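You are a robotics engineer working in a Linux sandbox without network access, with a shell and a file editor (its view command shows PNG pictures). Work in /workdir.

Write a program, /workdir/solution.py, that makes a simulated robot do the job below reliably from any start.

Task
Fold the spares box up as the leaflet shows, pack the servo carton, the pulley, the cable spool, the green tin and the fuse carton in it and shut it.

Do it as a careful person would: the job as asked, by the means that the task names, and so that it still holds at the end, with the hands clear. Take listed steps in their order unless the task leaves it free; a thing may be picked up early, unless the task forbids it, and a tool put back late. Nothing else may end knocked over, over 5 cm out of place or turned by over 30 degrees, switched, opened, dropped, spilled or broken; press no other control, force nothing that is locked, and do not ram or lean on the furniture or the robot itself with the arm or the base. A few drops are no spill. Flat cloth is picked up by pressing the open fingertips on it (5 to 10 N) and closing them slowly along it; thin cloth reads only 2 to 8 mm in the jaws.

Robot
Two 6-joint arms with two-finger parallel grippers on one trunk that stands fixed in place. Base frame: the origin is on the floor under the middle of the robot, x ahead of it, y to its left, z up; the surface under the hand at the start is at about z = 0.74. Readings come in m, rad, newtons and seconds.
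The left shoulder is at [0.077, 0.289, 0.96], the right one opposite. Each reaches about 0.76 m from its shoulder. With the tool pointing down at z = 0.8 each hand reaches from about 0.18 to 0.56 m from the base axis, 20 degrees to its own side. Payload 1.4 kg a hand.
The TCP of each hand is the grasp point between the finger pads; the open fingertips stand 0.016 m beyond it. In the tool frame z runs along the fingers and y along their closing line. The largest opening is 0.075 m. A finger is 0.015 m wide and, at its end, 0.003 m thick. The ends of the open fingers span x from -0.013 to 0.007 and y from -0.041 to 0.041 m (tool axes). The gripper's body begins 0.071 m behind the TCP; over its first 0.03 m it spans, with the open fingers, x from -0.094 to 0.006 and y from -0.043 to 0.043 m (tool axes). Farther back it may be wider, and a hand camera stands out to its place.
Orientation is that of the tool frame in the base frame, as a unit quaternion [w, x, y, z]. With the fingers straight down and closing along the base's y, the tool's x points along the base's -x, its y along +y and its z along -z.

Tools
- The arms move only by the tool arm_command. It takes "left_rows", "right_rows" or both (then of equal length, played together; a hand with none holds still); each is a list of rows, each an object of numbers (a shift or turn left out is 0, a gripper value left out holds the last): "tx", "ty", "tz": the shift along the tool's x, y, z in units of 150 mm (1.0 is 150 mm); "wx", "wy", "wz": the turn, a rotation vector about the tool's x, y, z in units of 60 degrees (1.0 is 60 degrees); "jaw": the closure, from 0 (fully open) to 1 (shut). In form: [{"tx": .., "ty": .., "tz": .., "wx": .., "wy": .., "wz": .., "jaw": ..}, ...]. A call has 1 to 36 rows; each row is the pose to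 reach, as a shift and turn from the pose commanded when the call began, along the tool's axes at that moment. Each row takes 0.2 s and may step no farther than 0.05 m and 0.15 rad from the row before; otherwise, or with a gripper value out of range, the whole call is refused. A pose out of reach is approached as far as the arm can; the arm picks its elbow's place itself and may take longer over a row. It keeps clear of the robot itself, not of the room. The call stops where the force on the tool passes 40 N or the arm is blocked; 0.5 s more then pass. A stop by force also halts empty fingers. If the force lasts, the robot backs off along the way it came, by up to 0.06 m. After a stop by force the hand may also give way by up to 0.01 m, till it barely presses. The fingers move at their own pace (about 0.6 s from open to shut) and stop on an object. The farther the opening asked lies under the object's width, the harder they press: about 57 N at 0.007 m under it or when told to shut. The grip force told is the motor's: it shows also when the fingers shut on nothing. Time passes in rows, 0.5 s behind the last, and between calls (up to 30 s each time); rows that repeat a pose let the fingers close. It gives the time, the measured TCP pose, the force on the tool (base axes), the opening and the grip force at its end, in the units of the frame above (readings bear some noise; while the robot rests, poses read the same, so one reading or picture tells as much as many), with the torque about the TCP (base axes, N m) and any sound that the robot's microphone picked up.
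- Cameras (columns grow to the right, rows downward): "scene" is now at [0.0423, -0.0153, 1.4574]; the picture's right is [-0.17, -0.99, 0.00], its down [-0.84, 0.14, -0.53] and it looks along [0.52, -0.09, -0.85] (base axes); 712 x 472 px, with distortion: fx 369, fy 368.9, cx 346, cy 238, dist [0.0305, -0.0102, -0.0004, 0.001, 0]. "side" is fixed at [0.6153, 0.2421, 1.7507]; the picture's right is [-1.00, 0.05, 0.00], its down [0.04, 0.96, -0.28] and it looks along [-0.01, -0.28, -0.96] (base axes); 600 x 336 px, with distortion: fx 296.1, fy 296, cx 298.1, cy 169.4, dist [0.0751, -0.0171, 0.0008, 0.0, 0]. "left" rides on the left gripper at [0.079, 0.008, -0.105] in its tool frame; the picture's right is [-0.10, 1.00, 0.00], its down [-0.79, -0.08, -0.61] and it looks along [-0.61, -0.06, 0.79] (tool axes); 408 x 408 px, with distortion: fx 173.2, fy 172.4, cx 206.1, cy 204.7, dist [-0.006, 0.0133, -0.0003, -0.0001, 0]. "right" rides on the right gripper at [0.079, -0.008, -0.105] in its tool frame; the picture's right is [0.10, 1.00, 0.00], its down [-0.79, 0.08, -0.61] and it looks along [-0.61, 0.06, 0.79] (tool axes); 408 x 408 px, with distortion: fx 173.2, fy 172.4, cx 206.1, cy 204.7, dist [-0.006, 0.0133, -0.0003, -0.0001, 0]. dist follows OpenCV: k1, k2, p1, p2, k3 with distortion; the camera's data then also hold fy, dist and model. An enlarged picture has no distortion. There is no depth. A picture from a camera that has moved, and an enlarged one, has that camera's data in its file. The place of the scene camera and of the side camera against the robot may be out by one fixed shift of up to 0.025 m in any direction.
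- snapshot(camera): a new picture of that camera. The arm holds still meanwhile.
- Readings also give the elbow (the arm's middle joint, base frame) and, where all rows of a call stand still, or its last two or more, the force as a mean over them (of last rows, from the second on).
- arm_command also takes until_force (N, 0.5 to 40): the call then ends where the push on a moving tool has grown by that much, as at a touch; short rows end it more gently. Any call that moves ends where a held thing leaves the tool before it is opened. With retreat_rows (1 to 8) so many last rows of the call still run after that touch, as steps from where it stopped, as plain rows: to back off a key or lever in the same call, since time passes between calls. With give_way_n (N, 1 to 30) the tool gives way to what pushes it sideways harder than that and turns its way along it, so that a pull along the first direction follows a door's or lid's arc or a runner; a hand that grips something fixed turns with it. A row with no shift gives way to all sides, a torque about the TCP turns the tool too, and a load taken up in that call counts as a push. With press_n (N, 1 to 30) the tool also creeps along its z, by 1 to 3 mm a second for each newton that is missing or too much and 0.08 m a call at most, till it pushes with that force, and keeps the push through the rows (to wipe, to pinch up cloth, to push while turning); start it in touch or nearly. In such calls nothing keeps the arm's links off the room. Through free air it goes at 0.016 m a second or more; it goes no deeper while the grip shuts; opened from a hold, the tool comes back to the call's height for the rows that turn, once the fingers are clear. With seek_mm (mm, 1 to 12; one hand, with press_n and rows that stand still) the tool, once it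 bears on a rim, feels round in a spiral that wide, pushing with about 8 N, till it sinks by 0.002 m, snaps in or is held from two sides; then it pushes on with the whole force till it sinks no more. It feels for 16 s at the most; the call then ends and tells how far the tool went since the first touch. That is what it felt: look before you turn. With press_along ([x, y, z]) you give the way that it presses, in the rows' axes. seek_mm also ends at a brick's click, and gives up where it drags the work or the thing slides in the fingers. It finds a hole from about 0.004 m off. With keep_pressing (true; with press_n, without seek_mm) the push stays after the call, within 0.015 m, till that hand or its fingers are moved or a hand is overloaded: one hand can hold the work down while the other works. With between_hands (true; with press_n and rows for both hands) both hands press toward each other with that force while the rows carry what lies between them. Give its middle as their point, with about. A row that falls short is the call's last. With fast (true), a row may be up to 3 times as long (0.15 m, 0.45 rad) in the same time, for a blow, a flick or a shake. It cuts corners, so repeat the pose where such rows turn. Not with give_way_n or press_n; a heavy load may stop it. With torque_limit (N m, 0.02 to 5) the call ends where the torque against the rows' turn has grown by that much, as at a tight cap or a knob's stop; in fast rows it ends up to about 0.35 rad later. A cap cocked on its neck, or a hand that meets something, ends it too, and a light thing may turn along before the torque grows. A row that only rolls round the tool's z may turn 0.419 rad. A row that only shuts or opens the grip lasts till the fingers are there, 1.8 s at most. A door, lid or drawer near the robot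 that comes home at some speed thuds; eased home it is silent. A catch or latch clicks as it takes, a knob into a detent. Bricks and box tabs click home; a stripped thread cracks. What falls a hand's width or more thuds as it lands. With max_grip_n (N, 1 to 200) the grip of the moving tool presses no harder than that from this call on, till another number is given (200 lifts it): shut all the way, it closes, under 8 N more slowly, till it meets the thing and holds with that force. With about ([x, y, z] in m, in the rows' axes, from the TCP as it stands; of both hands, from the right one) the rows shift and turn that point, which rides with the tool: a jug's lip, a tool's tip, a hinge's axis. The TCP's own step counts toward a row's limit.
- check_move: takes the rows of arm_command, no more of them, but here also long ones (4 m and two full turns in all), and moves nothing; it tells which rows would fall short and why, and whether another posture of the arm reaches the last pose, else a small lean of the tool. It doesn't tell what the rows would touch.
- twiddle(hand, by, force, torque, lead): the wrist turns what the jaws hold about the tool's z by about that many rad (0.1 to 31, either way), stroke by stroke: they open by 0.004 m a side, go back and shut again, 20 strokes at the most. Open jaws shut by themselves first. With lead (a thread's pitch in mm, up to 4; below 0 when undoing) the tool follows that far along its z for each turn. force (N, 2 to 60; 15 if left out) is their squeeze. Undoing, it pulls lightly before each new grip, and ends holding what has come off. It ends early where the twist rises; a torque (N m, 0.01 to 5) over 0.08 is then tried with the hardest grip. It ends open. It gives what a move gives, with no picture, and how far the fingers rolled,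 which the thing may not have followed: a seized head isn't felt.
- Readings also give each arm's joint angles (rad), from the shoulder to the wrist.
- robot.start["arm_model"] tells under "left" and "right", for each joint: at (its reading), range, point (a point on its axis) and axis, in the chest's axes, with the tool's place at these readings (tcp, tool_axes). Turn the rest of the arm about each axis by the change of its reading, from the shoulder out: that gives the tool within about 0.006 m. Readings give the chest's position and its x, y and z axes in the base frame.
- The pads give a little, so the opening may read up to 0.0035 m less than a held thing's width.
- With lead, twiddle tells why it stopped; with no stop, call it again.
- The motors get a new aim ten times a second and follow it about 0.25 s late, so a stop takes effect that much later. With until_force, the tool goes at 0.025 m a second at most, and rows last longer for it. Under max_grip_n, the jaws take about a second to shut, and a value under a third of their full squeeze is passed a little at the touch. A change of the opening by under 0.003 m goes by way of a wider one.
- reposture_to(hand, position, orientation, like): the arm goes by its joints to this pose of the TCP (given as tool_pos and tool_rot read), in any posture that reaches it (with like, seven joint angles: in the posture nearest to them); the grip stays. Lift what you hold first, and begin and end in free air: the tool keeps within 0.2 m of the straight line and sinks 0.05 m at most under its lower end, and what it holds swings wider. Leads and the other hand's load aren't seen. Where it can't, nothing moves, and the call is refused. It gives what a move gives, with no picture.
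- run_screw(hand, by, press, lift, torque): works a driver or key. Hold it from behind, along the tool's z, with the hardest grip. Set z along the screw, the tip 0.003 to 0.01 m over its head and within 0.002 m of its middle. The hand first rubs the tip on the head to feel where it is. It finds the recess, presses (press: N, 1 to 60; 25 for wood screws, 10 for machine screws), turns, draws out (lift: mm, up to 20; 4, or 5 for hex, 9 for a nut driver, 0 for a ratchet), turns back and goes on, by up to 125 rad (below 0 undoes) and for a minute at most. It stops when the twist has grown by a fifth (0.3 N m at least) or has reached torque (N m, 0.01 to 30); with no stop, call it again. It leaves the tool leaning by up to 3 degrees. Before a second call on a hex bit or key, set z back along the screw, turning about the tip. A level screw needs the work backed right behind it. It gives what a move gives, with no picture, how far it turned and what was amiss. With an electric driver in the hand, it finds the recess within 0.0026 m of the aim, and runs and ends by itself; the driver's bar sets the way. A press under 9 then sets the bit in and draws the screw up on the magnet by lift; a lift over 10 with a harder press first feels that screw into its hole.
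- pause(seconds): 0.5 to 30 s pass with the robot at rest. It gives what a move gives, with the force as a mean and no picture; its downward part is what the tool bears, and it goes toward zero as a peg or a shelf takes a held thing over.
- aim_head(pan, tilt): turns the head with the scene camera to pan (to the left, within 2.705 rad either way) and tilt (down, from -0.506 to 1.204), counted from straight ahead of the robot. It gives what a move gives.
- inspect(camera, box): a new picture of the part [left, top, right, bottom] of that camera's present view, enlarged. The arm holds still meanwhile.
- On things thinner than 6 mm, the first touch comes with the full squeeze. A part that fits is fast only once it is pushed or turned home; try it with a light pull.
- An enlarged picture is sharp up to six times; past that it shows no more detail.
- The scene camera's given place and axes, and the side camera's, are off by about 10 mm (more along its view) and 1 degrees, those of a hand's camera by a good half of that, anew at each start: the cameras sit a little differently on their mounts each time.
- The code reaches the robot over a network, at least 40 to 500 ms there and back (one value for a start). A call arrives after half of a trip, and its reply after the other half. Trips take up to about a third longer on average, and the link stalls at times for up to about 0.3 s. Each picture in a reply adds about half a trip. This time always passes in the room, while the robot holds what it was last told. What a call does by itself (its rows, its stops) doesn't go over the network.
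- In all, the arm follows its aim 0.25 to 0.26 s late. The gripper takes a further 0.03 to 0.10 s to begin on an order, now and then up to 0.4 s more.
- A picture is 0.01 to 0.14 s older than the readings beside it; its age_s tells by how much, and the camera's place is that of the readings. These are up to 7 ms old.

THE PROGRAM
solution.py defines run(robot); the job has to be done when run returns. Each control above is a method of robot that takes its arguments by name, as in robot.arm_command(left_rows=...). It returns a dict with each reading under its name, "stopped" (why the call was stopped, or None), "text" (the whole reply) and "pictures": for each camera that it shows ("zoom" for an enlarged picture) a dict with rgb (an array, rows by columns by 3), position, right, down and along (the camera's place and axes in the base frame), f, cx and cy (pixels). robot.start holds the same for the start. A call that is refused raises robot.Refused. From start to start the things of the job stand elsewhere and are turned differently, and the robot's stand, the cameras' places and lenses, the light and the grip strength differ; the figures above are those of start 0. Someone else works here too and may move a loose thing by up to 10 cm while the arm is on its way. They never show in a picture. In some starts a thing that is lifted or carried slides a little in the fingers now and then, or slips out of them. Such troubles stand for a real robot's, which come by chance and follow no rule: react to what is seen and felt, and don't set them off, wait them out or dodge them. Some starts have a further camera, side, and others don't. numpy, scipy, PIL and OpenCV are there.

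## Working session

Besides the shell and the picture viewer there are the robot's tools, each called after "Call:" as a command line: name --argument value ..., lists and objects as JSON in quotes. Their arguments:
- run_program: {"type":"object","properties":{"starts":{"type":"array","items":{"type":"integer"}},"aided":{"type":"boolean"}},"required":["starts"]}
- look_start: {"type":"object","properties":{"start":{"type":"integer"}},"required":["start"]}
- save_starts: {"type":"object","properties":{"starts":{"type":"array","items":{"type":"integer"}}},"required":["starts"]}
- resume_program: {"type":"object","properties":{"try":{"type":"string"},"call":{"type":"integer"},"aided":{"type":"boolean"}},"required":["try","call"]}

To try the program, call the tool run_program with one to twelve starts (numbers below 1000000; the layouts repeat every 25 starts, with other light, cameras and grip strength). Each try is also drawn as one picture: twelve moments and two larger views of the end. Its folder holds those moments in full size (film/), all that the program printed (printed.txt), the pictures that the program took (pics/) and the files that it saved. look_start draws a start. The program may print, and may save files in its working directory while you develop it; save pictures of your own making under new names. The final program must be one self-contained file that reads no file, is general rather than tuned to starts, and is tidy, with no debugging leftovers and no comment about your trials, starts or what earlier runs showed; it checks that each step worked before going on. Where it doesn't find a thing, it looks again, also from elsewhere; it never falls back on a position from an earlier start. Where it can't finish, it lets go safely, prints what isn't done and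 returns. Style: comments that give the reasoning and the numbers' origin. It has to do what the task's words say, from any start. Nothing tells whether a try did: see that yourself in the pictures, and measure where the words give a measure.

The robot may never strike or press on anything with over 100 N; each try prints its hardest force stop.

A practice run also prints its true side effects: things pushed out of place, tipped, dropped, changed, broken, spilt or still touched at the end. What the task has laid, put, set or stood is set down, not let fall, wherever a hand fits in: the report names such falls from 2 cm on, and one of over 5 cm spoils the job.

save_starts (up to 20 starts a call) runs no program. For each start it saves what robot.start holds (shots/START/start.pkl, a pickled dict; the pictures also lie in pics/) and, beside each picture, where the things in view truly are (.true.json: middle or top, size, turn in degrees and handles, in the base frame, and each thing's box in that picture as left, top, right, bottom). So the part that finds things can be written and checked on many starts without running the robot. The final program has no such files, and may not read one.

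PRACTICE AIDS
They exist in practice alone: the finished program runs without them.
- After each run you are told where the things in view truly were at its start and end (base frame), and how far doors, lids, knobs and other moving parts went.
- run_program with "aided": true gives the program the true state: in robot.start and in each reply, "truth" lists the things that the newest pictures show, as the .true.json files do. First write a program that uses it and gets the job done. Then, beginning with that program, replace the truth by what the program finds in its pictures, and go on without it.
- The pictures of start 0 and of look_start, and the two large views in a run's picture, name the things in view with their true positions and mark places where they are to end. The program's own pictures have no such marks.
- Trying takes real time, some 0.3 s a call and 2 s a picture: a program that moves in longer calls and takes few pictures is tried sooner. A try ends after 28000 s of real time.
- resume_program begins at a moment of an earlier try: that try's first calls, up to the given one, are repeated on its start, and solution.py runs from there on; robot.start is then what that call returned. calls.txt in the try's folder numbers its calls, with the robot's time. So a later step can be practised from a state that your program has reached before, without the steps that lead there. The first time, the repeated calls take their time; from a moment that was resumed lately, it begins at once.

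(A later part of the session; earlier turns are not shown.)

Call:
run_program --starts '[0,1,2,4,5,6,7,8,10,11,12,13]' --aided true

```text
start 0: the program ran to its end; ended at 115 s after 48 calls; force stops 0; side effects: none; picture: runs/053_start0/film.png
truly, at the start (base frame, m): spares box middle [0.393, -0.165, 0.741], turned -156.0 degrees; servo carton middle [0.75, -0.021, 0.757], turned 177.0 degrees; spares box inside top [0.394, -0.167, 0.743], turned -156.0 degrees; pulley middle [0.65, -0.01, 0.756], turned 177.0 degrees; cable spool middle [0.758, 0.079, 0.756], turned 177.0 degrees; green tin middle [0.658, 0.11, 0.756], turned 177.0 degrees; fuse carton middle [0.754, 0.172, 0.755], turned 177.0 degrees; spares box front wall middle [0.353, -0.074, 0.741], turned to -0.0 degrees (shut 90.0, open 0.0); spares box wall top middle [0.342, -0.05, 0.741], turned to -0.0 degrees (shut 90.0, open 0.0); spares box right front ear middle [0.229, -0.126, 0.741], turned to -0.0 degrees (shut 90.0, open 0.0); spares box inner wall middle [0.332, -0.027, 0.741], turned to 0.0 degrees (shut 90.0, open 0.0); spares box right side middle [0.27, -0.219, 0.741], turned to 0.0 degrees (shut 90.0, open 0.0); spares box back wall middle [0.433, -0.256, 0.741], turned to -0.0 degrees (shut 90.0, open 0.0); spares box right back ear middle [0.31, -0.309, 0.741], turned to 0.0 degrees (shut 90.0, open 0.0); spares box left front ear middle [0.474, -0.018, 0.741], turned to -0.0 degrees (shut 90.0, open 0.0); spares box left side middle [0.516, -0.111, 0.741], turned to 0.0 degrees (shut 90.0, open 0.0)
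truly, at the end (base frame, m): spares box middle [0.393, -0.165, 0.741], turned -156.0 degrees; servo carton middle [0.75, -0.021, 0.757], turned 177.0 degrees; spares box inside top [0.394, -0.167, 0.743], turned -156.0 degrees; pulley middle [0.65, -0.01, 0.756], turned 177.0 degrees; cable spool middle [0.758, 0.079, 0.756], turned 177.0 degrees; green tin middle [0.658, 0.11, 0.756], turned 177.0 degrees; fuse carton middle [0.754, 0.172, 0.755], turned 177.0 degrees; spares box left front ear middle [0.474, -0.018, 0.741], turned to -0.0 degrees (shut 90.0, open 0.0); spares box left side middle [0.516, -0.111, 0.741], turned to 0.0 degrees (shut 90.0, open 0.0); spares tray middle [0.708, 0.077, 0.746], turned 177.0 degrees; spares box left back ear middle [0.555, -0.201, 0.741], turned to 0.0 degrees (shut 90.0, open 0.0); spares box front wall middle [0.353, -0.074, 0.741], turned to -0.0 degrees (shut 90.0, open 0.0); spares box wall top middle [0.342, -0.05, 0.741], turned to -0.0 degrees (shut 90.0, open 0.0); spares box inner wall middle [0.332, -0.027, 0.741], turned to 0.0 degrees (shut 90.0, open 0.0); spares box back wall middle [0.433, -0.256, 0.741], turned to -0.0 degrees (shut 90.0, open 0.0); spares box left lid wing middle [0.586, -0.294, 0.741], turned to 0.0 degrees (shut 90.0, open 0.0)
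truly, parts that move: spares box front wall turns from 90 (shut) to 0 (open) degrees: -0 at the start, -0 to -0 on the way, -0 at the end; spares box wall top turns from 90 (shut) to 0 (open) degrees: -0 at the start, -0 to -0 on the way, -0 at the end; spares box right front ear turns from 90 (shut) to 0 (open) degrees: -0 at the start, -0 to -0 on the way, -0 at the end; spares box inner wall turns from 90 (shut) to 0 (open) degrees: 0 at the start, 0 to 0 on the way, 0 at the end; spares box right side turns from 90 (shut) to 0 (open) degrees: 0 at the start, 0 to 0 on the way, 0 at the end; spares box back wall turns from 90 (shut) to 0 (open) degrees: -0 at the start, -0 to -0 on the way, -0 at the end; spares box right back ear turns from 90 (shut) to 0 (open) degrees: 0 at the start, 0 to 0 on the way, 0 at the end; spares box left front ear turns from 90 (shut) to 0 (open) degrees: -0 at the start, -0 to -0 on the way, -0 at the end

start 1: the program ran to its end; ended at 106 s after 54 calls; force stops 0; side effects: none; picture: runs/053_start1/film.png
truly, at the start (base frame, m): spares box middle [0.28, -0.199, 0.741], turned -141.0 degrees; servo carton middle [0.673, 0.009, 0.757], turned -145.0 degrees; spares box inside top [0.281, -0.2, 0.743], turned -141.0 degrees; pulley middle [0.588, -0.044, 0.756], turned -145.0 degrees; cable spool middle [0.617, 0.092, 0.756], turned -145.0 degrees; green tin middle [0.519, 0.054, 0.756], turned -145.0 degrees; fuse carton middle [0.555, 0.162, 0.755], turned -145.0 degrees; spares box left side middle [0.385, -0.115, 0.741], turned to 0.0 degrees (shut 90.0, open 0.0); spares box left back ear middle [0.446, -0.193, 0.741], turned to 0.0 degrees (shut 90.0, open 0.0); spares box back wall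 middle [0.342, -0.277, 0.741], turned to -0.0 degrees (shut 90.0, open 0.0); spares box left front ear middle [0.321, -0.036, 0.741], turned to -0.0 degrees (shut 90.0, open 0.0); spares box front wall middle [0.218, -0.122, 0.741], turned to -0.0 degrees (shut 90.0, open 0.0); spares box wall top middle [0.202, -0.101, 0.741], turned to -0.0 degrees (shut 90.0, open 0.0); spares box left lid wing middle [0.499, -0.275, 0.741], turned to 0.0 degrees (shut 90.0, open 0.0); spares box lid middle [0.4, -0.35, 0.741], turned to 0.0 degrees (shut 90.0, open 0.0); spares box inner wall middle [0.186, -0.082, 0.741], turned to 0.0 degrees (shut 90.0, open 0.0)
truly, at the end (base frame, m): spares box middle [0.28, -0.199, 0.741], turned -141.0 degrees; servo carton middle [0.673, 0.009, 0.757], turned -145.0 degrees; spares box inside top [0.281, -0.2, 0.743], turned -141.0 degrees; pulley middle [0.588, -0.044, 0.756], turned -145.0 degrees; cable spool middle [0.617, 0.092, 0.756], turned -145.0 degrees; green tin middle [0.519, 0.054, 0.756], turned -145.0 degrees; fuse carton middle [0.555, 0.162, 0.755], turned -145.0 degrees; spares tray middle [0.579, 0.059, 0.746], turned -145.0 degrees; spares box right back ear middle [0.237, -0.36, 0.741], turned to 0.0 degrees (shut 90.0, open 0.0); spares box right lid wing middle [0.305, -0.43, 0.741], turned to 0.0 degrees (shut 90.0, open 0.0); spares box right side middle [0.175, -0.283, 0.741], turned to 0.0 degrees (shut 90.0, open 0.0); spares box back wall middle [0.342, -0.277, 0.741], turned to -0.0 degrees (shut 90.0, open 0.0); spares box lid middle [0.4, -0.35, 0.741], turned to 0.0 degrees (shut 90.0, open 0.0); spares box lid flap middle [0.456, -0.42, 0.741], turned to 0.0 degrees (shut 90.0, open 0.0); spares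 box left front ear middle [0.321, -0.036, 0.741], turned to -0.0 degrees (shut 90.0, open 0.0); spares box left side middle [0.385, -0.115, 0.741], turned to 0.0 degrees (shut 90.0, open 0.0)
truly, parts that move: spares box left side turns from 90 (shut) to 0 (open) degrees: 0 at the start, 0 to 0 on the way, 0 at the end; spares box left back ear turns from 90 (shut) to 0 (open) degrees: 0 at the start, 0 to 0 on the way, 0 at the end; spares box back wall turns from 90 (shut) to 0 (open) degrees: -0 at the start, -0 to -0 on the way, -0 at the end; spares box left front ear turns from 90 (shut) to 0 (open) degrees: -0 at the start, -0 to -0 on the way, -0 at the end; spares box front wall turns from 90 (shut) to 0 (open) degrees: -0 at the start, -0 to -0 on the way, -0 at the end; spares box wall top turns from 90 (shut) to 0 (open) degrees: -0 at the start, -0 to -0 on the way, -0 at the end; spares box left lid wing turns from 90 (shut) to 0 (open) degrees: 0 at the start, 0 to 0 on the way, 0 at the end; spares box lid turns from 90 (shut) to 0 (open) degrees: 0 at the start, 0 to 0 on the way, 0 at the end

start 2: the program ran to its end; ended at 121 s after 50 calls; force stops 0; side effects: none; picture: runs/053_start2/film.png
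truly, at the start (base frame, m): spares box middle [0.268, -0.213, 0.741], turned -135.0 degrees; servo carton middle [0.491, 0.028, 0.757], turned 37.0 degrees; spares box inside top [0.27, -0.215, 0.743], turned -135.0 degrees; pulley middle [0.574, 0.085, 0.756], turned 37.0 degrees; cable spool middle [0.55, -0.053, 0.756], turned 37.0 degrees; green tin middle [0.646, -0.011, 0.756], turned 37.0 degrees; fuse carton middle [0.614, -0.121, 0.755], turned 37.0 degrees; spares box back wall middle [0.338, -0.284, 0.741], turned to -0.0 degrees (shut 90.0, open 0.0); spares box left side middle [0.364, -0.119, 0.741], turned to 0.0 degrees (shut 90.0, open 0.0); spares box left back ear middle [0.433, -0.19, 0.741], turned to 0.0 degrees (shut 90.0, open 0.0); spares box front wall middle [0.199, -0.143, 0.741], turned to -0.0 degrees (shut 90.0, open 0.0); spares box lid middle [0.404, -0.351, 0.741], turned to 0.0 degrees (shut 90.0, open 0.0); spares box left front ear middle [0.292, -0.047, 0.741], turned to -0.0 degrees (shut 90.0, open 0.0); spares box left lid wing middle [0.495, -0.266, 0.741], turned to 0.0 degrees (shut 90.0, open 0.0); spares box wall top middle [0.18, -0.124, 0.741], turned to -0.0 degrees (shut 90.0, open 0.0); spares box right side middle [0.173, -0.308, 0.741], turned to 0.0 degrees (shut 90.0, open 0.0)
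truly, at the end (base frame, m): spares box middle [0.268, -0.213, 0.741], turned -135.0 degrees; servo carton middle [0.491, 0.028, 0.757], turned 37.0 degrees; spares box inside top [0.27, -0.215, 0.743], turned -135.0 degrees; pulley middle [0.574, 0.085, 0.756], turned 37.0 degrees; cable spool middle [0.55, -0.053, 0.756], turned 37.0 degrees; green tin middle [0.646, -0.011, 0.756], turned 37.0 degrees; fuse carton middle [0.614, -0.121, 0.755], turned 37.0 degrees; spares tray middle [0.587, -0.019, 0.746], turned 37.0 degrees; spares box left side middle [0.364, -0.119, 0.741], turned to 0.0 degrees (shut 90.0, open 0.0); spares box left front ear middle [0.292, -0.047, 0.741], turned to -0.0 degrees (shut 90.0, open 0.0); spares box left back ear middle [0.433, -0.19, 0.741], turned to 0.0 degrees (shut 90.0, open 0.0); spares box left lid wing middle [0.495, -0.266, 0.741], turned to 0.0 degrees (shut 90.0, open 0.0); spares box front wall middle [0.199, -0.143, 0.741], turned to -0.0 degrees (shut 90.0, open 0.0); spares box back wall middle [0.338, -0.284, 0.741], turned to -0.0 degrees (shut 90.0, open 0.0); spares box wall top middle [0.18, -0.124, 0.741], turned to -0.0 degrees (shut 90.0, open 0.0); spares box inner wall middle [0.163, -0.106, 0.741], turned to 0.0 degrees (shut 90.0, open 0.0)
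truly, parts that move: spares box back wall turns from 90 (shut) to 0 (open) degrees: -0 at the start, -0 to -0 on the way, -0 at the end; spares box left side turns from 90 (shut) to 0 (open) degrees: 0 at the start, 0 to 0 on the way, 0 at the end; spares box left back ear turns from 90 (shut) to 0 (open) degrees: 0 at the start, 0 to 0 on the way, 0 at the end; spares box front wall turns from 90 (shut) to 0 (open) degrees: -0 at the start, -0 to -0 on the way, -0 at the end; spares box lid turns from 90 (shut) to 0 (open) degrees: 0 at the start, 0 to 0 on the way, 0 at the end; spares box left front ear turns from 90 (shut) to 0 (open) degrees: -0 at the start, -0 to -0 on the way, -0 at the end; spares box left lid wing turns from 90 (shut) to 0 (open) degrees: 0 at the start, 0 to 0 on the way, 0 at the end; spares box wall top turns from 90 (shut) to 0 (open) degrees: -0 at the start, -0 to -0 on the way, -0 at the end

start 4: the program ran to its end; ended at 117 s after 55 calls; force stops 0; side effects: none; picture: runs/053_start4/film.png
truly, at the start (base frame, m): spares box middle [0.392, -0.246, 0.741], turned -158.0 degrees; servo carton middle [0.558, 0.085, 0.757], turned 26.0 degrees; spares box inside top [0.392, -0.248, 0.743], turned -158.0 degrees; pulley middle [0.65, 0.125, 0.756], turned 26.0 degrees; cable spool middle [0.601, -0.005, 0.756], turned 26.0 degrees; green tin middle [0.703, 0.017, 0.756], turned 26.0 degrees; fuse carton middle [0.651, -0.084, 0.755], turned 26.0 degrees; spares box front wall middle [0.354, -0.154, 0.741], turned to -0.0 degrees (shut 90.0, open 0.0); spares box wall top middle [0.344, -0.13, 0.741], turned to -0.0 degrees (shut 90.0, open 0.0); spares box inner wall middle [0.334, -0.107,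 0.741], turned to 0.0 degrees (shut 90.0, open 0.0); spares box right front ear middle [0.229, -0.203, 0.741], turned to -0.0 degrees (shut 90.0, open 0.0); spares box right side middle [0.268, -0.297, 0.741], turned to 0.0 degrees (shut 90.0, open 0.0); spares box left front ear middle [0.477, -0.101, 0.741], turned to -0.0 degrees (shut 90.0, open 0.0); spares box left side middle [0.516, -0.195, 0.741], turned to 0.0 degrees (shut 90.0, open 0.0); spares box back wall middle [0.43, -0.338, 0.741], turned to -0.0 degrees (shut 90.0, open 0.0); spares box right back ear middle [0.306, -0.388, 0.741], turned to 0.0 degrees (shut 90.0, open 0.0)
truly, at the end (base frame, m): spares box middle [0.392, -0.246, 0.741], turned -158.0 degrees; servo carton middle [0.558, 0.085, 0.757], turned 26.0 degrees; spares box inside top [0.392, -0.248, 0.743], turned -158.0 degrees; pulley middle [0.65, 0.125, 0.756], turned 26.0 degrees; cable spool middle [0.601, -0.005, 0.756], turned 26.0 degrees; green tin middle [0.703, 0.017, 0.756], turned 26.0 degrees; fuse carton middle [0.651, -0.084, 0.755], turned 26.0 degrees; spares tray middle [0.643, 0.021, 0.746], turned 26.0 degrees; spares box left front ear middle [0.477, -0.101, 0.741], turned to -0.0 degrees (shut 90.0, open 0.0); spares box left side middle [0.516, -0.195, 0.741], turned to 0.0 degrees (shut 90.0, open 0.0); spares box right back ear middle [0.306, -0.388, 0.741], turned to 0.0 degrees (shut 90.0, open 0.0); spares box right side middle [0.268, -0.297, 0.741], turned to 0.0 degrees (shut 90.0, open 0.0); spares box right lid wing middle [0.352, -0.475, 0.741], turned to 0.0 degrees (shut 90.0, open 0.0); spares box inner wall middle [0.334, -0.107, 0.741], turned to 0.0 degrees (shut 90.0, open 0.0); spares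 box wall top middle [0.344, -0.13, 0.741], turned to -0.0 degrees (shut 90.0, open 0.0); spares box front wall middle [0.354, -0.154, 0.741], turned to -0.0 degrees (shut 90.0, open 0.0)
truly, parts that move: spares box front wall turns from 90 (shut) to 0 (open) degrees: -0 at the start, -0 to -0 on the way, -0 at the end; spares box wall top turns from 90 (shut) to 0 (open) degrees: -0 at the start, -0 to -0 on the way, -0 at the end; spares box inner wall turns from 90 (shut) to 0 (open) degrees: 0 at the start, 0 to 0 on the way, 0 at the end; spares box right front ear turns from 90 (shut) to 0 (open) degrees: -0 at the start, -0 to -0 on the way, -0 at the end; spares box right side turns from 90 (shut) to 0 (open) degrees: 0 at the start, 0 to 0 on the way, 0 at the end; spares box left front ear turns from 90 (shut) to 0 (open) degrees: -0 at the start, -0 to -0 on the way, -0 at the end; spares box left side turns from 90 (shut) to 0 (open) degrees: 0 at the start, 0 to 0 on the way, 0 at the end; spares box back wall turns from 90 (shut) to 0 (open) degrees: -0 at the start, -0 to -0 on the way, -0 at the end

start 5: the program ran to its end; ended at 133 s after 59 calls; force stops 0; side effects: none; picture: runs/053_start5/film.png
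truly, at the start (base frame, m): spares box middle [0.416, -0.196, 0.741], turned -57.0 degrees; servo carton middle [0.474, 0.145, 0.757], turned 107.0 degrees; spares box inside top [0.418, -0.195, 0.743], turned -57.0 degrees; pulley middle [0.449, 0.242, 0.756], turned 107.0 degrees; cable spool middle [0.57, 0.173, 0.756], turned 107.0 degrees; green tin middle [0.564, 0.278, 0.756], turned 107.0 degrees; fuse carton middle [0.656, 0.21, 0.755], turned 107.0 degrees; spares box left front ear middle [0.258, -0.139, 0.741], turned to -0.0 degrees (shut 90.0, open 0.0); spares box left side middle [0.343, -0.083, 0.741], turned to 0.0 degrees (shut 90.0, open 0.0); spares box left back ear middle [0.425, -0.03, 0.741], turned to 0.0 degrees (shut 90.0, open 0.0); spares box front wall middle [0.333, -0.25, 0.741], turned to -0.0 degrees (shut 90.0, open 0.0); spares box wall top middle [0.311, -0.264, 0.741], turned to -0.0 degrees (shut 90.0, open 0.0); spares tray middle [0.55, 0.219, 0.746], turned 107.0 degrees; spares box inner wall middle [0.29, -0.278, 0.741], turned to -0.0 degrees (shut 90.0, open 0.0); spares box back wall middle [0.499, -0.141, 0.741], turned to -0.0 degrees (shut 90.0, open 0.0); spares box left lid wing middle [0.512, 0.015, 0.741], turned to 0.0 degrees (shut 90.0, open 0.0)
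truly, at the end (base frame, m): spares box middle [0.416, -0.196, 0.741], turned -57.0 degrees; servo carton middle [0.474, 0.145, 0.757], turned 107.0 degrees; spares box inside top [0.418, -0.195, 0.743], turned -57.0 degrees; pulley middle [0.449, 0.242, 0.756], turned 107.0 degrees; cable spool middle [0.57, 0.173, 0.756], turned 107.0 degrees; green tin middle [0.564, 0.278, 0.756], turned 107.0 degrees; fuse carton middle [0.656, 0.21, 0.755], turned 107.0 degrees; spares tray middle [0.55, 0.219, 0.746], turned 107.0 degrees; spares box left lid wing middle [0.512, 0.015, 0.741], turned to 0.0 degrees (shut 90.0, open 0.0); spares box lid flap middle [0.653, -0.041, 0.741], turned to 0.0 degrees (shut 90.0, open 0.0); spares box inner wall middle [0.29, -0.278, 0.741], turned to -0.0 degrees (shut 90.0, open 0.0); spares box wall top middle [0.311, -0.264, 0.741], turned to -0.0 degrees (shut 90.0, open 0.0); spares box right front ear middle [0.404, -0.364, 0.741], turned to -0.0 degrees (shut 90.0, open 0.0); spares box front wall middle [0.333, -0.25, 0.741], turned to -0.0 degrees (shut 90.0, open 0.0); spares box lid middle [0.578, -0.09, 0.741], turned to 0.0 degrees (shut 90.0, open 0.0); spares box left back ear middle [0.425, -0.03, 0.741], turned to 0.0 degrees (shut 90.0, open 0.0)
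truly, parts that move: spares box left front ear turns from 90 (shut) to 0 (open) degrees: -0 at the start, -0 to -0 on the way, -0 at the end; spares box left side turns from 90 (shut) to 0 (open) degrees: 0 at the start, 0 to 0 on the way, 0 at the end; spares box left back ear turns from 90 (shut) to 0 (open) degrees: 0 at the start, 0 to 0 on the way, 0 at the end; spares box front wall turns from 90 (shut) to 0 (open) degrees: -0 at the start, -0 to -0 on the way, -0 at the end; spares box wall top turns from 90 (shut) to 0 (open) degrees: -0 at the start, -0 to -0 on the way, -0 at the end; spares box inner wall turns from 90 (shut) to 0 (open) degrees: -0 at the start, -0 to -0 on the way, -0 at the end; spares box back wall turns from 90 (shut) to 0 (open) degrees: -0 at the start, -0 to -0 on the way, -0 at the end; spares box left lid wing turns from 90 (shut) to 0 (open) degrees: 0 at the start, 0 to 0 on the way, 0 at the end

start 6: the program ran to its end; ended at 4 s after 4 calls; force stops 0; side effects: none; picture: runs/053_start6/film.png
truly, at the start (base frame, m): spares box middle [0.256, -0.249, 0.741], turned -142.0 degrees; servo carton middle [0.597, -0.156, 0.757], turned 130.0 degrees; spares box inside top [0.257, -0.25, 0.743], turned -142.0 degrees; pulley middle [0.537, -0.076, 0.756], turned 130.0 degrees; cable spool middle [0.676, -0.093, 0.756], turned 130.0 degrees; green tin middle [0.63, 0.001, 0.756], turned 130.0 degrees; fuse carton middle [0.741, -0.026, 0.755], turned 130.0 degrees; spares box back wall middle [0.317, -0.327, 0.741], turned to -0.0 degrees (shut 90.0, open 0.0); spares box left side middle [0.362, -0.166, 0.741], turned to 0.0 degrees (shut 90.0, open 0.0); spares box left front ear middle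 [0.299, -0.086, 0.741], turned to -0.0 degrees (shut 90.0, open 0.0); spares box left back ear middle [0.422, -0.244, 0.741], turned to 0.0 degrees (shut 90.0, open 0.0); spares box front wall middle [0.195, -0.17, 0.741], turned to -0.0 degrees (shut 90.0, open 0.0); spares box wall top middle [0.179, -0.15, 0.741], turned to -0.0 degrees (shut 90.0, open 0.0); spares box lid middle [0.375, -0.401, 0.741], turned to 0.0 degrees (shut 90.0, open 0.0); spares box right side middle [0.15, -0.331, 0.741], turned to 0.0 degrees (shut 90.0, open 0.0); spares box right back ear middle [0.211, -0.409, 0.741], turned to 0.0 degrees (shut 90.0, open 0.0)
truly, at the end (base frame, m): spares box middle [0.256, -0.249, 0.741], turned -142.0 degrees; servo carton middle [0.597, -0.156, 0.757], turned 130.0 degrees; spares box inside top [0.257, -0.25, 0.743], turned -142.0 degrees; pulley middle [0.537, -0.076, 0.756], turned 130.0 degrees; cable spool middle [0.676, -0.093, 0.756], turned 130.0 degrees; green tin middle [0.63, 0.001, 0.756], turned 130.0 degrees; fuse carton middle [0.741, -0.026, 0.755], turned 130.0 degrees; spares box right back ear middle [0.211, -0.409, 0.741], turned to 0.0 degrees (shut 90.0, open 0.0); spares box right lid wing middle [0.279, -0.48, 0.741], turned to 0.0 degrees (shut 90.0, open 0.0); spares box back wall middle [0.317, -0.327, 0.741], turned to -0.0 degrees (shut 90.0, open 0.0); spares box lid middle [0.375, -0.401, 0.741], turned to 0.0 degrees (shut 90.0, open 0.0); spares box right side middle [0.15, -0.331, 0.741], turned to 0.0 degrees (shut 90.0, open 0.0); spares box lid flap middle [0.43, -0.472, 0.741], turned to 0.0 degrees (shut 90.0, open 0.0); spares box left back ear middle [0.422, -0.244, 0.741], turned to 0.0 degrees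 (shut 90.0, open 0.0); spares box left lid wing middle [0.474, -0.327, 0.741], turned to 0.0 degrees (shut 90.0, open 0.0); spares box front wall middle [0.195, -0.17, 0.741], turned to -0.0 degrees (shut 90.0, open 0.0)
truly, parts that move: spares box back wall turns from 90 (shut) to 0 (open) degrees: -0 at the start, -0 to -0 on the way, -0 at the end; spares box left side turns from 90 (shut) to 0 (open) degrees: 0 at the start, 0 to 0 on the way, 0 at the end; spares box left front ear turns from 90 (shut) to 0 (open) degrees: -0 at the start, -0 to -0 on the way, -0 at the end; spares box left back ear turns from 90 (shut) to 0 (open) degrees: 0 at the start, 0 to 0 on the way, 0 at the end; spares box front wall turns from 90 (shut) to 0 (open) degrees: -0 at the start, -0 to -0 on the way, -0 at the end; spares box wall top turns from 90 (shut) to 0 (open) degrees: -0 at the start, -0 to -0 on the way, -0 at the end; spares box lid turns from 90 (shut) to 0 (open) degrees: 0 at the start, 0 to 0 on the way, 0 at the end; spares box right side turns from 90 (shut) to 0 (open) degrees: 0 at the start, 0 to 0 on the way, 0 at the end

start 7: the program ran to its end; ended at 107 s after 52 calls; force stops 0; side effects: none; picture: runs/053_start7/film.png
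truly, at the start (base frame, m): spares box middle [0.327, -0.118, 0.741], turned -152.0 degrees; servo carton middle [0.69, 0.172, 0.757], turned -39.0 degrees; spares box inside top [0.328, -0.119, 0.743], turned -152.0 degrees; pulley middle [0.764, 0.105, 0.756], turned -39.0 degrees; cable spool middle [0.625, 0.096, 0.756], turned -39.0 degrees; green tin middle [0.688, 0.012, 0.756], turned -39.0 degrees; fuse carton middle [0.574, 0.018, 0.755], turned -39.0 degrees; spares box inner wall middle [0.257, 0.015, 0.741], turned to -0.0 degrees (shut 90.0, open 0.0); spares box left front ear middle [0.398, 0.035, 0.741], turned to -0.0 degrees (shut 90.0, open 0.0); spares box wall top middle [0.269, -0.007, 0.741], turned to -0.0 degrees (shut 90.0, open 0.0); spares box front wall middle [0.281, -0.03, 0.741], turned to -0.0 degrees (shut 90.0, open 0.0); spares box right front ear middle [0.161, -0.09, 0.741], turned to -0.0 degrees (shut 90.0, open 0.0); spares box right side middle [0.209, -0.18, 0.741], turned to 0.0 degrees (shut 90.0, open 0.0); spares box left side middle [0.446, -0.055, 0.741], turned to 0.0 degrees (shut 90.0, open 0.0); spares box back wall middle [0.374, -0.206, 0.741], turned to -0.0 degrees (shut 90.0, open 0.0); spares box right back ear middle [0.255, -0.268, 0.741], turned to 0.0 degrees (shut 90.0, open 0.0)
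truly, at the end (base frame, m): spares box middle [0.327, -0.118, 0.741], turned -152.0 degrees; servo carton middle [0.69, 0.172, 0.757], turned -39.0 degrees; spares box inside top [0.328, -0.119, 0.743], turned -152.0 degrees; pulley middle [0.764, 0.105, 0.756], turned -39.0 degrees; cable spool middle [0.625, 0.096, 0.756], turned -39.0 degrees; green tin middle [0.688, 0.012, 0.756], turned -39.0 degrees; fuse carton middle [0.574, 0.018, 0.755], turned -39.0 degrees; spares tray middle [0.667, 0.068, 0.746], turned -39.0 degrees; spares box left side middle [0.446, -0.055, 0.741], turned to 0.0 degrees (shut 90.0, open 0.0); spares box left front ear middle [0.398, 0.035, 0.741], turned to -0.0 degrees (shut 90.0, open 0.0); spares box left back ear middle [0.492, -0.143, 0.741], turned to 0.0 degrees (shut 90.0, open 0.0); spares box right lid wing middle [0.309, -0.349, 0.741], turned to 0.0 degrees (shut 90.0, open 0.0); spares box right back ear middle [0.255, -0.268, 0.741], turned to 0.0 degrees (shut 90.0, open 0.0); spares box left lid wing middle [0.529, -0.233, 0.741], turned to 0.0 degrees (shut 90.0, open 0.0); spares box lid middle [0.418, -0.289, 0.741], turned to 0.0 degrees (shut 90.0, open 0.0); spares box front wall middle [0.281, -0.03, 0.741], turned to -0.0 degrees (shut 90.0, open 0.0)
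truly, parts that move: spares box inner wall turns from 90 (shut) to 0 (open) degrees: -0 at the start, -0 to -0 on the way, -0 at the end; spares box left front ear turns from 90 (shut) to 0 (open) degrees: -0 at the start, -0 to -0 on the way, -0 at the end; spares box wall top turns from 90 (shut) to 0 (open) degrees: -0 at the start, -0 to -0 on the way, -0 at the end; spares box front wall turns from 90 (shut) to 0 (open) degrees: -0 at the start, -0 to -0 on the way, -0 at the end; spares box right front ear turns from 90 (shut) to 0 (open) degrees: -0 at the start, -0 to -0 on the way, -0 at the end; spares box right side turns from 90 (shut) to 0 (open) degrees: 0 at the start, 0 to 0 on the way, 0 at the end; spares box left side turns from 90 (shut) to 0 (open) degrees: 0 at the start, 0 to 0 on the way, 0 at the end; spares box back wall turns from 90 (shut) to 0 (open) degrees: -0 at the start, -0 to -0 on the way, -0 at the end

start 8: the program ran to its end; ended at 121 s after 54 calls; force stops 0; side effects: none; picture: runs/053_start8/film.png
truly, at the start (base frame, m): spares box middle [0.357, -0.248, 0.741], turned -160.0 degrees; servo carton middle [0.697, 0.088, 0.757], turned -88.0 degrees; spares box inside top [0.357, -0.249, 0.743], turned -160.0 degrees; pulley middle [0.695, -0.012, 0.756], turned -88.0 degrees; cable spool middle [0.597, 0.087, 0.756], turned -88.0 degrees; green tin middle [0.575, -0.015, 0.756], turned -88.0 degrees; fuse carton middle [0.504, 0.075, 0.755], turned -88.0 degrees; spares box front wall middle [0.322, -0.155, 0.741], turned to -0.0 degrees (shut 90.0, open 0.0); spares box wall top middle [0.313, -0.13, 0.741], turned to -0.0 degrees (shut 90.0, open 0.0); spares box inner wall middle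 [0.304, -0.107, 0.741], turned to 0.0 degrees (shut 90.0, open 0.0); spares box right side middle [0.231, -0.295, 0.741], turned to 0.0 degrees (shut 90.0, open 0.0); spares box right front ear middle [0.195, -0.199, 0.741], turned to -0.0 degrees (shut 90.0, open 0.0); spares box back wall middle [0.391, -0.341, 0.741], turned to -0.0 degrees (shut 90.0, open 0.0); spares box left side middle [0.482, -0.201, 0.741], turned to 0.0 degrees (shut 90.0, open 0.0); spares box left front ear middle [0.446, -0.105, 0.741], turned to -0.0 degrees (shut 90.0, open 0.0); spares box right back ear middle [0.266, -0.387, 0.741], turned to 0.0 degrees (shut 90.0, open 0.0)
truly, at the end (base frame, m): spares box middle [0.357, -0.248, 0.741], turned -160.0 degrees; servo carton middle [0.697, 0.088, 0.757], turned -88.0 degrees; spares box inside top [0.357, -0.249, 0.743], turned -160.0 degrees; pulley middle [0.695, -0.012, 0.756], turned -88.0 degrees; cable spool middle [0.597, 0.087, 0.756], turned -88.0 degrees; green tin middle [0.575, -0.015, 0.756], turned -88.0 degrees; fuse carton middle [0.504, 0.075, 0.755], turned -88.0 degrees; spares tray middle [0.603, 0.038, 0.746], turned -88.0 degrees; spares box left front ear middle [0.446, -0.105, 0.741], turned to -0.0 degrees (shut 90.0, open 0.0); spares box right back ear middle [0.266, -0.387, 0.741], turned to 0.0 degrees (shut 90.0, open 0.0); spares box right lid wing middle [0.309, -0.475, 0.741], turned to 0.0 degrees (shut 90.0, open 0.0); spares box right side middle [0.231, -0.295, 0.741], turned to 0.0 degrees (shut 90.0, open 0.0); spares box inner wall middle [0.304, -0.107, 0.741], turned to 0.0 degrees (shut 90.0, open 0.0); spares box back wall middle [0.391, -0.341, 0.741], turned to -0.0 degrees (shut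 90.0, open 0.0); spares box left side middle [0.482, -0.201, 0.741], turned to 0.0 degrees (shut 90.0, open 0.0); spares box wall top middle [0.313, -0.13, 0.741], turned to -0.0 degrees (shut 90.0, open 0.0)
truly, parts that move: spares box front wall turns from 90 (shut) to 0 (open) degrees: -0 at the start, -0 to -0 on the way, -0 at the end; spares box wall top turns from 90 (shut) to 0 (open) degrees: -0 at the start, -0 to -0 on the way, -0 at the end; spares box inner wall turns from 90 (shut) to 0 (open) degrees: 0 at the start, 0 to 0 on the way, 0 at the end; spares box right side turns from 90 (shut) to 0 (open) degrees: 0 at the start, 0 to 0 on the way, 0 at the end; spares box right front ear turns from 90 (shut) to 0 (open) degrees: -0 at the start, -0 to -0 on the way, -0 at the end; spares box back wall turns from 90 (shut) to 0 (open) degrees: -0 at the start, -0 to -0 on the way, -0 at the end; spares box left side turns from 90 (shut) to 0 (open) degrees: 0 at the start, 0 to 0 on the way, 0 at the end; spares box left front ear turns from 90 (shut) to 0 (open) degrees: -0 at the start, -0 to -0 on the way, -0 at the end

start 10: the program ran to its end; ended at 130 s after 56 calls; force stops 0; side effects: none; picture: runs/053_start10/film.png
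truly, at the start (base frame, m): spares box middle [0.41, -0.093, 0.741], turned -123.0 degrees; servo carton middle [0.743, 0.225, 0.757], turned -72.0 degrees; spares box inside top [0.411, -0.094, 0.743], turned -123.0 degrees; pulley middle [0.769, 0.128, 0.756], turned -72.0 degrees; cable spool middle [0.647, 0.197, 0.756], turned -72.0 degrees; green tin middle [0.654, 0.092, 0.756], turned -72.0 degrees; fuse carton middle [0.562, 0.159, 0.755], turned -72.0 degrees; spares box front wall middle [0.327, -0.038, 0.741], turned to -0.0 degrees (shut 90.0, open 0.0); spares box right front ear middle [0.251, -0.149, 0.741], turned to -0.0 degrees (shut 90.0, open 0.0); spares box wall top middle [0.305, -0.024, 0.741], turned to -0.0 degrees (shut 90.0, open 0.0); spares box right side middle [0.336, -0.205, 0.741], turned to 0.0 degrees (shut 90.0, open 0.0); spares box inner wall middle [0.284, -0.01, 0.741], turned to 0.0 degrees (shut 90.0, open 0.0); spares box right back ear middle [0.418, -0.259, 0.741], turned to 0.0 degrees (shut 90.0, open 0.0); spares box back wall middle [0.493, -0.148, 0.741], turned to -0.0 degrees (shut 90.0, open 0.0); spares box left front ear middle [0.399, 0.075, 0.741], turned to -0.0 degrees (shut 90.0, open 0.0); spares box left side middle [0.484, 0.019, 0.741], turned to 0.0 degrees (shut 90.0, open 0.0)
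truly, at the end (base frame, m): spares box middle [0.41, -0.093, 0.741], turned -123.0 degrees; servo carton middle [0.743, 0.225, 0.757], turned -72.0 degrees; spares box inside top [0.411, -0.094, 0.743], turned -123.0 degrees; pulley middle [0.769, 0.128, 0.756], turned -72.0 degrees; cable spool middle [0.647, 0.197, 0.756], turned -72.0 degrees; green tin middle [0.654, 0.092, 0.756], turned -72.0 degrees; fuse carton middle [0.562, 0.159, 0.755], turned -72.0 degrees; spares tray middle [0.667, 0.15, 0.746], turned -72.0 degrees; spares box left side middle [0.484, 0.019, 0.741], turned to 0.0 degrees (shut 90.0, open 0.0); spares box left front ear middle [0.399, 0.075, 0.741], turned to -0.0 degrees (shut 90.0, open 0.0); spares box left back ear middle [0.566, -0.036, 0.741], turned to 0.0 degrees (shut 90.0, open 0.0); spares box left lid wing middle [0.642, -0.097, 0.741], turned to 0.0 degrees (shut 90.0, open 0.0); yellow duster middle [0.146, -0.571, 0.756]; wash dish middle [0.15, -0.573, 0.753], turned -135.0 degrees; spares box right side middle [0.336, -0.205, 0.741], turned to 0.0 degrees (shut 90.0, open 0.0); spares box front wall middle [0.327, -0.038, 0.741], turned to -0.0 degrees (shut 90.0, open 0.0)
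truly, parts that move: spares box front wall turns from 90 (shut) to 0 (open) degrees: -0 at the start, -0 to -0 on the way, -0 at the end; spares box right front ear turns from 90 (shut) to 0 (open) degrees: -0 at the start, -0 to -0 on the way, -0 at the end; spares box wall top turns from 90 (shut) to 0 (open) degrees: -0 at the start, -0 to -0 on the way, -0 at the end; spares box right side turns from 90 (shut) to 0 (open) degrees: 0 at the start, 0 to 0 on the way, 0 at the end; spares box inner wall turns from 90 (shut) to 0 (open) degrees: 0 at the start, 0 to 0 on the way, 0 at the end; spares box right back ear turns from 90 (shut) to 0 (open) degrees: 0 at the start, 0 to 0 on the way, 0 at the end; spares box back wall turns from 90 (shut) to 0 (open) degrees: -0 at the start, -0 to -0 on the way, -0 at the end; spares box left front ear turns from 90 (shut) to 0 (open) degrees: -0 at the start, -0 to -0 on the way, -0 at the end

start 11: the program ran to its end; ended at 106 s after 53 calls; force stops 0; side effects: none; picture: runs/053_start11/film.png
truly, at the start (base frame, m): spares box middle [0.272, -0.186, 0.741], turned -134.0 degrees; servo carton middle [0.736, -0.02, 0.757], turned -127.0 degrees; spares box inside top [0.273, -0.187, 0.743], turned -134.0 degrees; pulley middle [0.672, -0.097, 0.756], turned -127.0 degrees; cable spool middle [0.657, 0.042, 0.756], turned -127.0 degrees; green tin middle [0.576, -0.025, 0.756], turned -127.0 degrees; fuse carton middle [0.576, 0.089, 0.755], turned -127.0 degrees; spares box back wall middle [0.343, -0.255, 0.741], turned to -0.0 degrees (shut 90.0, open 0.0); spares box left back ear middle [0.436, -0.159, 0.741], turned to 0.0 degrees (shut 90.0, open 0.0); spares box left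 side middle [0.365, -0.09, 0.741], turned to 0.0 degrees (shut 90.0, open 0.0); spares box left front ear middle [0.292, -0.019, 0.741], turned to -0.0 degrees (shut 90.0, open 0.0); spares box lid middle [0.41, -0.321, 0.741], turned to 0.0 degrees (shut 90.0, open 0.0); spares box front wall middle [0.201, -0.116, 0.741], turned to -0.0 degrees (shut 90.0, open 0.0); spares box left lid wing middle [0.499, -0.234, 0.741], turned to 0.0 degrees (shut 90.0, open 0.0); spares box right back ear middle [0.249, -0.35, 0.741], turned to 0.0 degrees (shut 90.0, open 0.0); spares box right side middle [0.178, -0.282, 0.741], turned to 0.0 degrees (shut 90.0, open 0.0)
truly, at the end (base frame, m): spares box middle [0.272, -0.186, 0.741], turned -134.0 degrees; servo carton middle [0.736, -0.02, 0.757], turned -127.0 degrees; spares box inside top [0.273, -0.187, 0.743], turned -134.0 degrees; pulley middle [0.672, -0.097, 0.756], turned -127.0 degrees; cable spool middle [0.657, 0.042, 0.756], turned -127.0 degrees; green tin middle [0.576, -0.025, 0.756], turned -127.0 degrees; fuse carton middle [0.576, 0.089, 0.755], turned -127.0 degrees; spares tray middle [0.631, -0.002, 0.746], turned -127.0 degrees; spares box right back ear middle [0.249, -0.35, 0.741], turned to 0.0 degrees (shut 90.0, open 0.0); spares box right lid wing middle [0.325, -0.411, 0.741], turned to 0.0 degrees (shut 90.0, open 0.0); spares box right side middle [0.178, -0.282, 0.741], turned to 0.0 degrees (shut 90.0, open 0.0); spares box left side middle [0.365, -0.09, 0.741], turned to 0.0 degrees (shut 90.0, open 0.0); spares box back wall middle [0.343, -0.255, 0.741], turned to -0.0 degrees (shut 90.0, open 0.0); spares box lid middle [0.41, -0.321, 0.741], turned to 0.0 degrees (shut 90.0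, open 0.0); spares box left back ear middle [0.436, -0.159, 0.741], turned to 0.0 degrees (shut 90.0, open 0.0); spares box left front ear middle [0.292, -0.019, 0.741], turned to -0.0 degrees (shut 90.0, open 0.0)
truly, parts that move: spares box back wall turns from 90 (shut) to 0 (open) degrees: -0 at the start, -0 to -0 on the way, -0 at the end; spares box left back ear turns from 90 (shut) to 0 (open) degrees: 0 at the start, 0 to 0 on the way, 0 at the end; spares box left side turns from 90 (shut) to 0 (open) degrees: 0 at the start, 0 to 0 on the way, 0 at the end; spares box left front ear turns from 90 (shut) to 0 (open) degrees: -0 at the start, -0 to -0 on the way, -0 at the end; spares box lid turns from 90 (shut) to 0 (open) degrees: 0 at the start, 0 to 0 on the way, 0 at the end; spares box front wall turns from 90 (shut) to 0 (open) degrees: -0 at the start, -0 to -0 on the way, -0 at the end; spares box left lid wing turns from 90 (shut) to 0 (open) degrees: 0 at the start, 0 to 0 on the way, 0 at the end; spares box right back ear turns from 90 (shut) to 0 (open) degrees: 0 at the start, 0 to 0 on the way, 0 at the end

start 12: the program ran to its end; ended at 119 s after 59 calls; force stops 0; side effects: none; picture: runs/053_start12/film.png
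truly, at the start (base frame, m): spares box middle [0.428, -0.21, 0.741], turned -105.0 degrees; servo carton middle [0.54, 0.164, 0.757], turned -146.0 degrees; spares box inside top [0.429, -0.211, 0.743], turned -105.0 degrees; pulley middle [0.455, 0.113, 0.756], turned -146.0 degrees; cable spool middle [0.486, 0.248, 0.756], turned -146.0 degrees; green tin middle [0.387, 0.212, 0.756], turned -146.0 degrees; fuse carton middle [0.426, 0.32, 0.755], turned -146.0 degrees; spares tray middle [0.447, 0.216, 0.746], turned -146.0 degrees; spares box wall top middle [0.307, -0.178, 0.741], turned to -0.0 degrees (shut 90.0, open 0.0); spares box inner wall middle [0.282, -0.172, 0.741], turned to 0.0 degrees (shut 90.0, open 0.0); spares box left front ear middle [0.364, -0.055, 0.741], turned to -0.0 degrees (shut 90.0, open 0.0); spares box front wall middle [0.332, -0.185, 0.741], turned to -0.0 degrees (shut 90.0, open 0.0); spares box left side middle [0.462, -0.081, 0.741], turned to 0.0 degrees (shut 90.0, open 0.0); spares box right front ear middle [0.295, -0.314, 0.741], turned to -0.0 degrees (shut 90.0, open 0.0); spares box left back ear middle [0.558, -0.106, 0.741], turned to 0.0 degrees (shut 90.0, open 0.0); spares box back wall middle [0.524, -0.236, 0.741], turned to -0.0 degrees (shut 90.0, open 0.0)
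truly, at the end (base frame, m): spares box middle [0.428, -0.21, 0.741], turned -105.0 degrees; servo carton middle [0.54, 0.164, 0.757], turned -146.0 degrees; spares box inside top [0.429, -0.211, 0.743], turned -105.0 degrees; pulley middle [0.455, 0.113, 0.756], turned -146.0 degrees; cable spool middle [0.486, 0.248, 0.756], turned -146.0 degrees; green tin middle [0.387, 0.212, 0.756], turned -146.0 degrees; fuse carton middle [0.426, 0.32, 0.755], turned -146.0 degrees; spares tray middle [0.447, 0.216, 0.746], turned -146.0 degrees; spares box right front ear middle [0.295, -0.314, 0.741], turned to -0.0 degrees (shut 90.0, open 0.0); spares box right side middle [0.393, -0.34, 0.741], turned to 0.0 degrees (shut 90.0, open 0.0); spares box wall top middle [0.307, -0.178, 0.741], turned to -0.0 degrees (shut 90.0, open 0.0); spares box front wall middle [0.332, -0.185, 0.741], turned to -0.0 degrees (shut 90.0, open 0.0); spares box inner wall middle [0.282, -0.172, 0.741], turned to 0.0 degrees (shut 90.0, open 0.0); spares box right back ear middle [0.489, -0.365, 0.741], turned to 0.0 degrees (shut 90.0, open 0.0); spares box left front ear middle [0.364, -0.055, 0.741], turned to -0.0 degrees (shut 90.0, open 0.0); spares box back wall middle [0.524, -0.236, 0.741], turned to -0.0 degrees (shut 90.0, open 0.0)
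truly, parts that move: spares box wall top turns from 90 (shut) to 0 (open) degrees: -0 at the start, -0 to -0 on the way, -0 at the end; spares box inner wall turns from 90 (shut) to 0 (open) degrees: 0 at the start, 0 to 0 on the way, 0 at the end; spares box left front ear turns from 90 (shut) to 0 (open) degrees: -0 at the start, -0 to -0 on the way, -0 at the end; spares box front wall turns from 90 (shut) to 0 (open) degrees: -0 at the start, -0 to -0 on the way, -0 at the end; spares box left side turns from 90 (shut) to 0 (open) degrees: 0 at the start, 0 to 0 on the way, 0 at the end; spares box right front ear turns from 90 (shut) to 0 (open) degrees: -0 at the start, -0 to -0 on the way, -0 at the end; spares box left back ear turns from 90 (shut) to 0 (open) degrees: 0 at the start, 0 to 0 on the way, 0 at the end; spares box back wall turns from 90 (shut) to 0 (open) degrees: -0 at the start, -0 to -0 on the way, -0 at the end

start 13: the program ran to its end; ended at 127 s after 55 calls; force stops 0; side effects: none; picture: runs/053_start13/film.png
truly, at the start (base frame, m): spares box middle [0.272, -0.216, 0.741], turned -134.0 degrees; servo carton middle [0.666, 0.081, 0.757], turned -114.0 degrees; spares box inside top [0.273, -0.217, 0.743], turned -134.0 degrees; pulley middle [0.62, -0.009, 0.756], turned -114.0 degrees; cable spool middle [0.575, 0.123, 0.756], turned -114.0 degrees; green tin middle [0.511, 0.04, 0.756], turned -114.0 degrees; fuse carton middle [0.486, 0.152, 0.755], turned -114.0 degrees; spares box left side middle [0.365, -0.119, 0.741], turned to 0.0 degrees (shut 90.0, open 0.0); spares box left back ear middle [0.436, -0.188, 0.741], turned to 0.0 degrees (shut 90.0, open 0.0); spares box back wall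 middle [0.344, -0.285, 0.741], turned to -0.0 degrees (shut 90.0, open 0.0); spares box left front ear middle [0.292, -0.049, 0.741], turned to -0.0 degrees (shut 90.0, open 0.0); spares box front wall middle [0.201, -0.147, 0.741], turned to -0.0 degrees (shut 90.0, open 0.0); spares box left lid wing middle [0.499, -0.263, 0.741], turned to 0.0 degrees (shut 90.0, open 0.0); spares box wall top middle [0.182, -0.129, 0.741], turned to -0.0 degrees (shut 90.0, open 0.0); spares box lid middle [0.411, -0.35, 0.741], turned to 0.0 degrees (shut 90.0, open 0.0); spares box inner wall middle [0.164, -0.112, 0.741], turned to 0.0 degrees (shut 90.0, open 0.0)
truly, at the end (base frame, m): spares box middle [0.272, -0.216, 0.741], turned -134.0 degrees; servo carton middle [0.666, 0.081, 0.757], turned -114.0 degrees; spares box inside top [0.273, -0.217, 0.743], turned -134.0 degrees; pulley middle [0.62, -0.009, 0.756], turned -114.0 degrees; cable spool middle [0.575, 0.123, 0.756], turned -114.0 degrees; green tin middle [0.511, 0.04, 0.756], turned -114.0 degrees; fuse carton middle [0.486, 0.152, 0.755], turned -114.0 degrees; spares tray middle [0.559, 0.076, 0.746], turned -114.0 degrees; spares box right back ear middle [0.25, -0.381, 0.741], turned to 0.0 degrees (shut 90.0, open 0.0); spares box right lid wing middle [0.327, -0.441, 0.741], turned to 0.0 degrees (shut 90.0, open 0.0); spares box right side middle [0.179, -0.313, 0.741], turned to 0.0 degrees (shut 90.0, open 0.0); spares box back wall middle [0.344, -0.285, 0.741], turned to -0.0 degrees (shut 90.0, open 0.0); spares box lid middle [0.411, -0.35, 0.741], turned to 0.0 degrees (shut 90.0, open 0.0); spares box left front ear middle [0.292, -0.049, 0.741], turned to -0.0 degrees (shut 90.0, open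 0.0); spares box left side middle [0.365, -0.119, 0.741], turned to 0.0 degrees (shut 90.0, open 0.0); spares box lid flap middle [0.476, -0.412, 0.741], turned to 0.0 degrees (shut 90.0, open 0.0)
truly, parts that move: spares box left side turns from 90 (shut) to 0 (open) degrees: 0 at the start, 0 to 0 on the way, 0 at the end; spares box left back ear turns from 90 (shut) to 0 (open) degrees: 0 at the start, 0 to 0 on the way, 0 at the end; spares box back wall turns from 90 (shut) to 0 (open) degrees: -0 at the start, -0 to -0 on the way, -0 at the end; spares box left front ear turns from 90 (shut) to 0 (open) degrees: -0 at the start, -0 to -0 on the way, -0 at the end; spares box front wall turns from 90 (shut) to 0 (open) degrees: -0 at the start, -0 to -0 on the way, -0 at the end; spares box left lid wing turns from 90 (shut) to 0 (open) degrees: 0 at the start, 0 to 0 on the way, 0 at the end; spares box wall top turns from 90 (shut) to 0 (open) degrees: -0 at the start, -0 to -0 on the way, -0 at the end; spares box lid turns from 90 (shut) to 0 (open) degrees: 0 at the start, 0 to 0 on the way, 0 at the end
```

```bash
cd /workdir/runs; for d in 053_*; do echo -n "$d: "; grep -v '^blank\|^saved' $d/log.txt | sed 's/^cal \[[^]]*\] \([0-9.]*\).*/mis \1/; s/^scene.*err/err/; s/\(\.[0-9]\)[0-9]*/\1/g' | tr '\n' '|' | sed 's/  */ /g' | cut -c1-400; echo " weak: $(awk '/^blank/ && ($3<=0.7||$2<=250)' $d/log.txt | wc -l)"; done
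```

```text
053_start0: mis 0.9|err [ 0.3 -4.1] -0.8|view right 20.5|done 113.5|
 weak: 0
053_start1: mis 0.8|err [-1.6 -8.3] -2.6|view left 22.4|done 105.8|
 weak: 1
053_start10: mis 0.8|err [-9.5 -3.9] -0.7|view left 21.3|done 129.9|
 weak: 0
053_start11: mis 1.0|err [ 9.1 -1.1] -0.7|view left 21.3|done 106.2|
 weak: 0
053_start12: mis 0.9|err [-1.7 -9.6] -1.4|view left 24.7|done 119.0|
 weak: 1
053_start13: mis 0.7|err [ 7.6 -3.1] -0.9|view left 24.2|done 126.8|
 weak: 0
053_start2: mis 0.9|err [0.4 2.9] 0.2|view right 23.8| !! 49 left hand out of reach, approached as far as the arm can: row 24 (row 24: the arm would meet the other arm; short by 0.0 m and 0.0 rad)| !! 50 left hand out of reach, approached as far as the arm can: row 11 (row 11: the arm would meet the other arm; short by 0.0 m and 0.0 rad)|Traceback (most recent call last):| File "solution.py", line 1787, in ru
 weak: 0
053_start4: mis 0.9|err [3. 1.9] 0.3|view left 21.9|done 117.2|
 weak: 0
053_start5: mis 0.9|err [ 0.2 -11.3] -1.5|view left 24.5|done 132.2|
 weak: 1
053_start6: Traceback (most recent call last):| File "solution.py", line 1787, in run| try: f(robot)| File "solution.py", line 1805, in run| B=calibrate(g,room,B,pics)| File "solution.py", line 1123, in calibrate| for k, T in enumerate(survey_poses(hand, room, box, count)):| File "solution.py", line 1095, in survey_poses| raise Failed(f'the {hand} hand cannot get a view of the blank')|<run_path>.Failed: the l
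 weak: 0
053_start7: mis 1.0|err [ -1.7 -11.7] -2.3|view left 19.6|done 106.5|
 weak: 1
053_start8: mis 0.7|err [15.9 14.4] 2.8|view left 23.4|done 120.6|
 weak: 0
```

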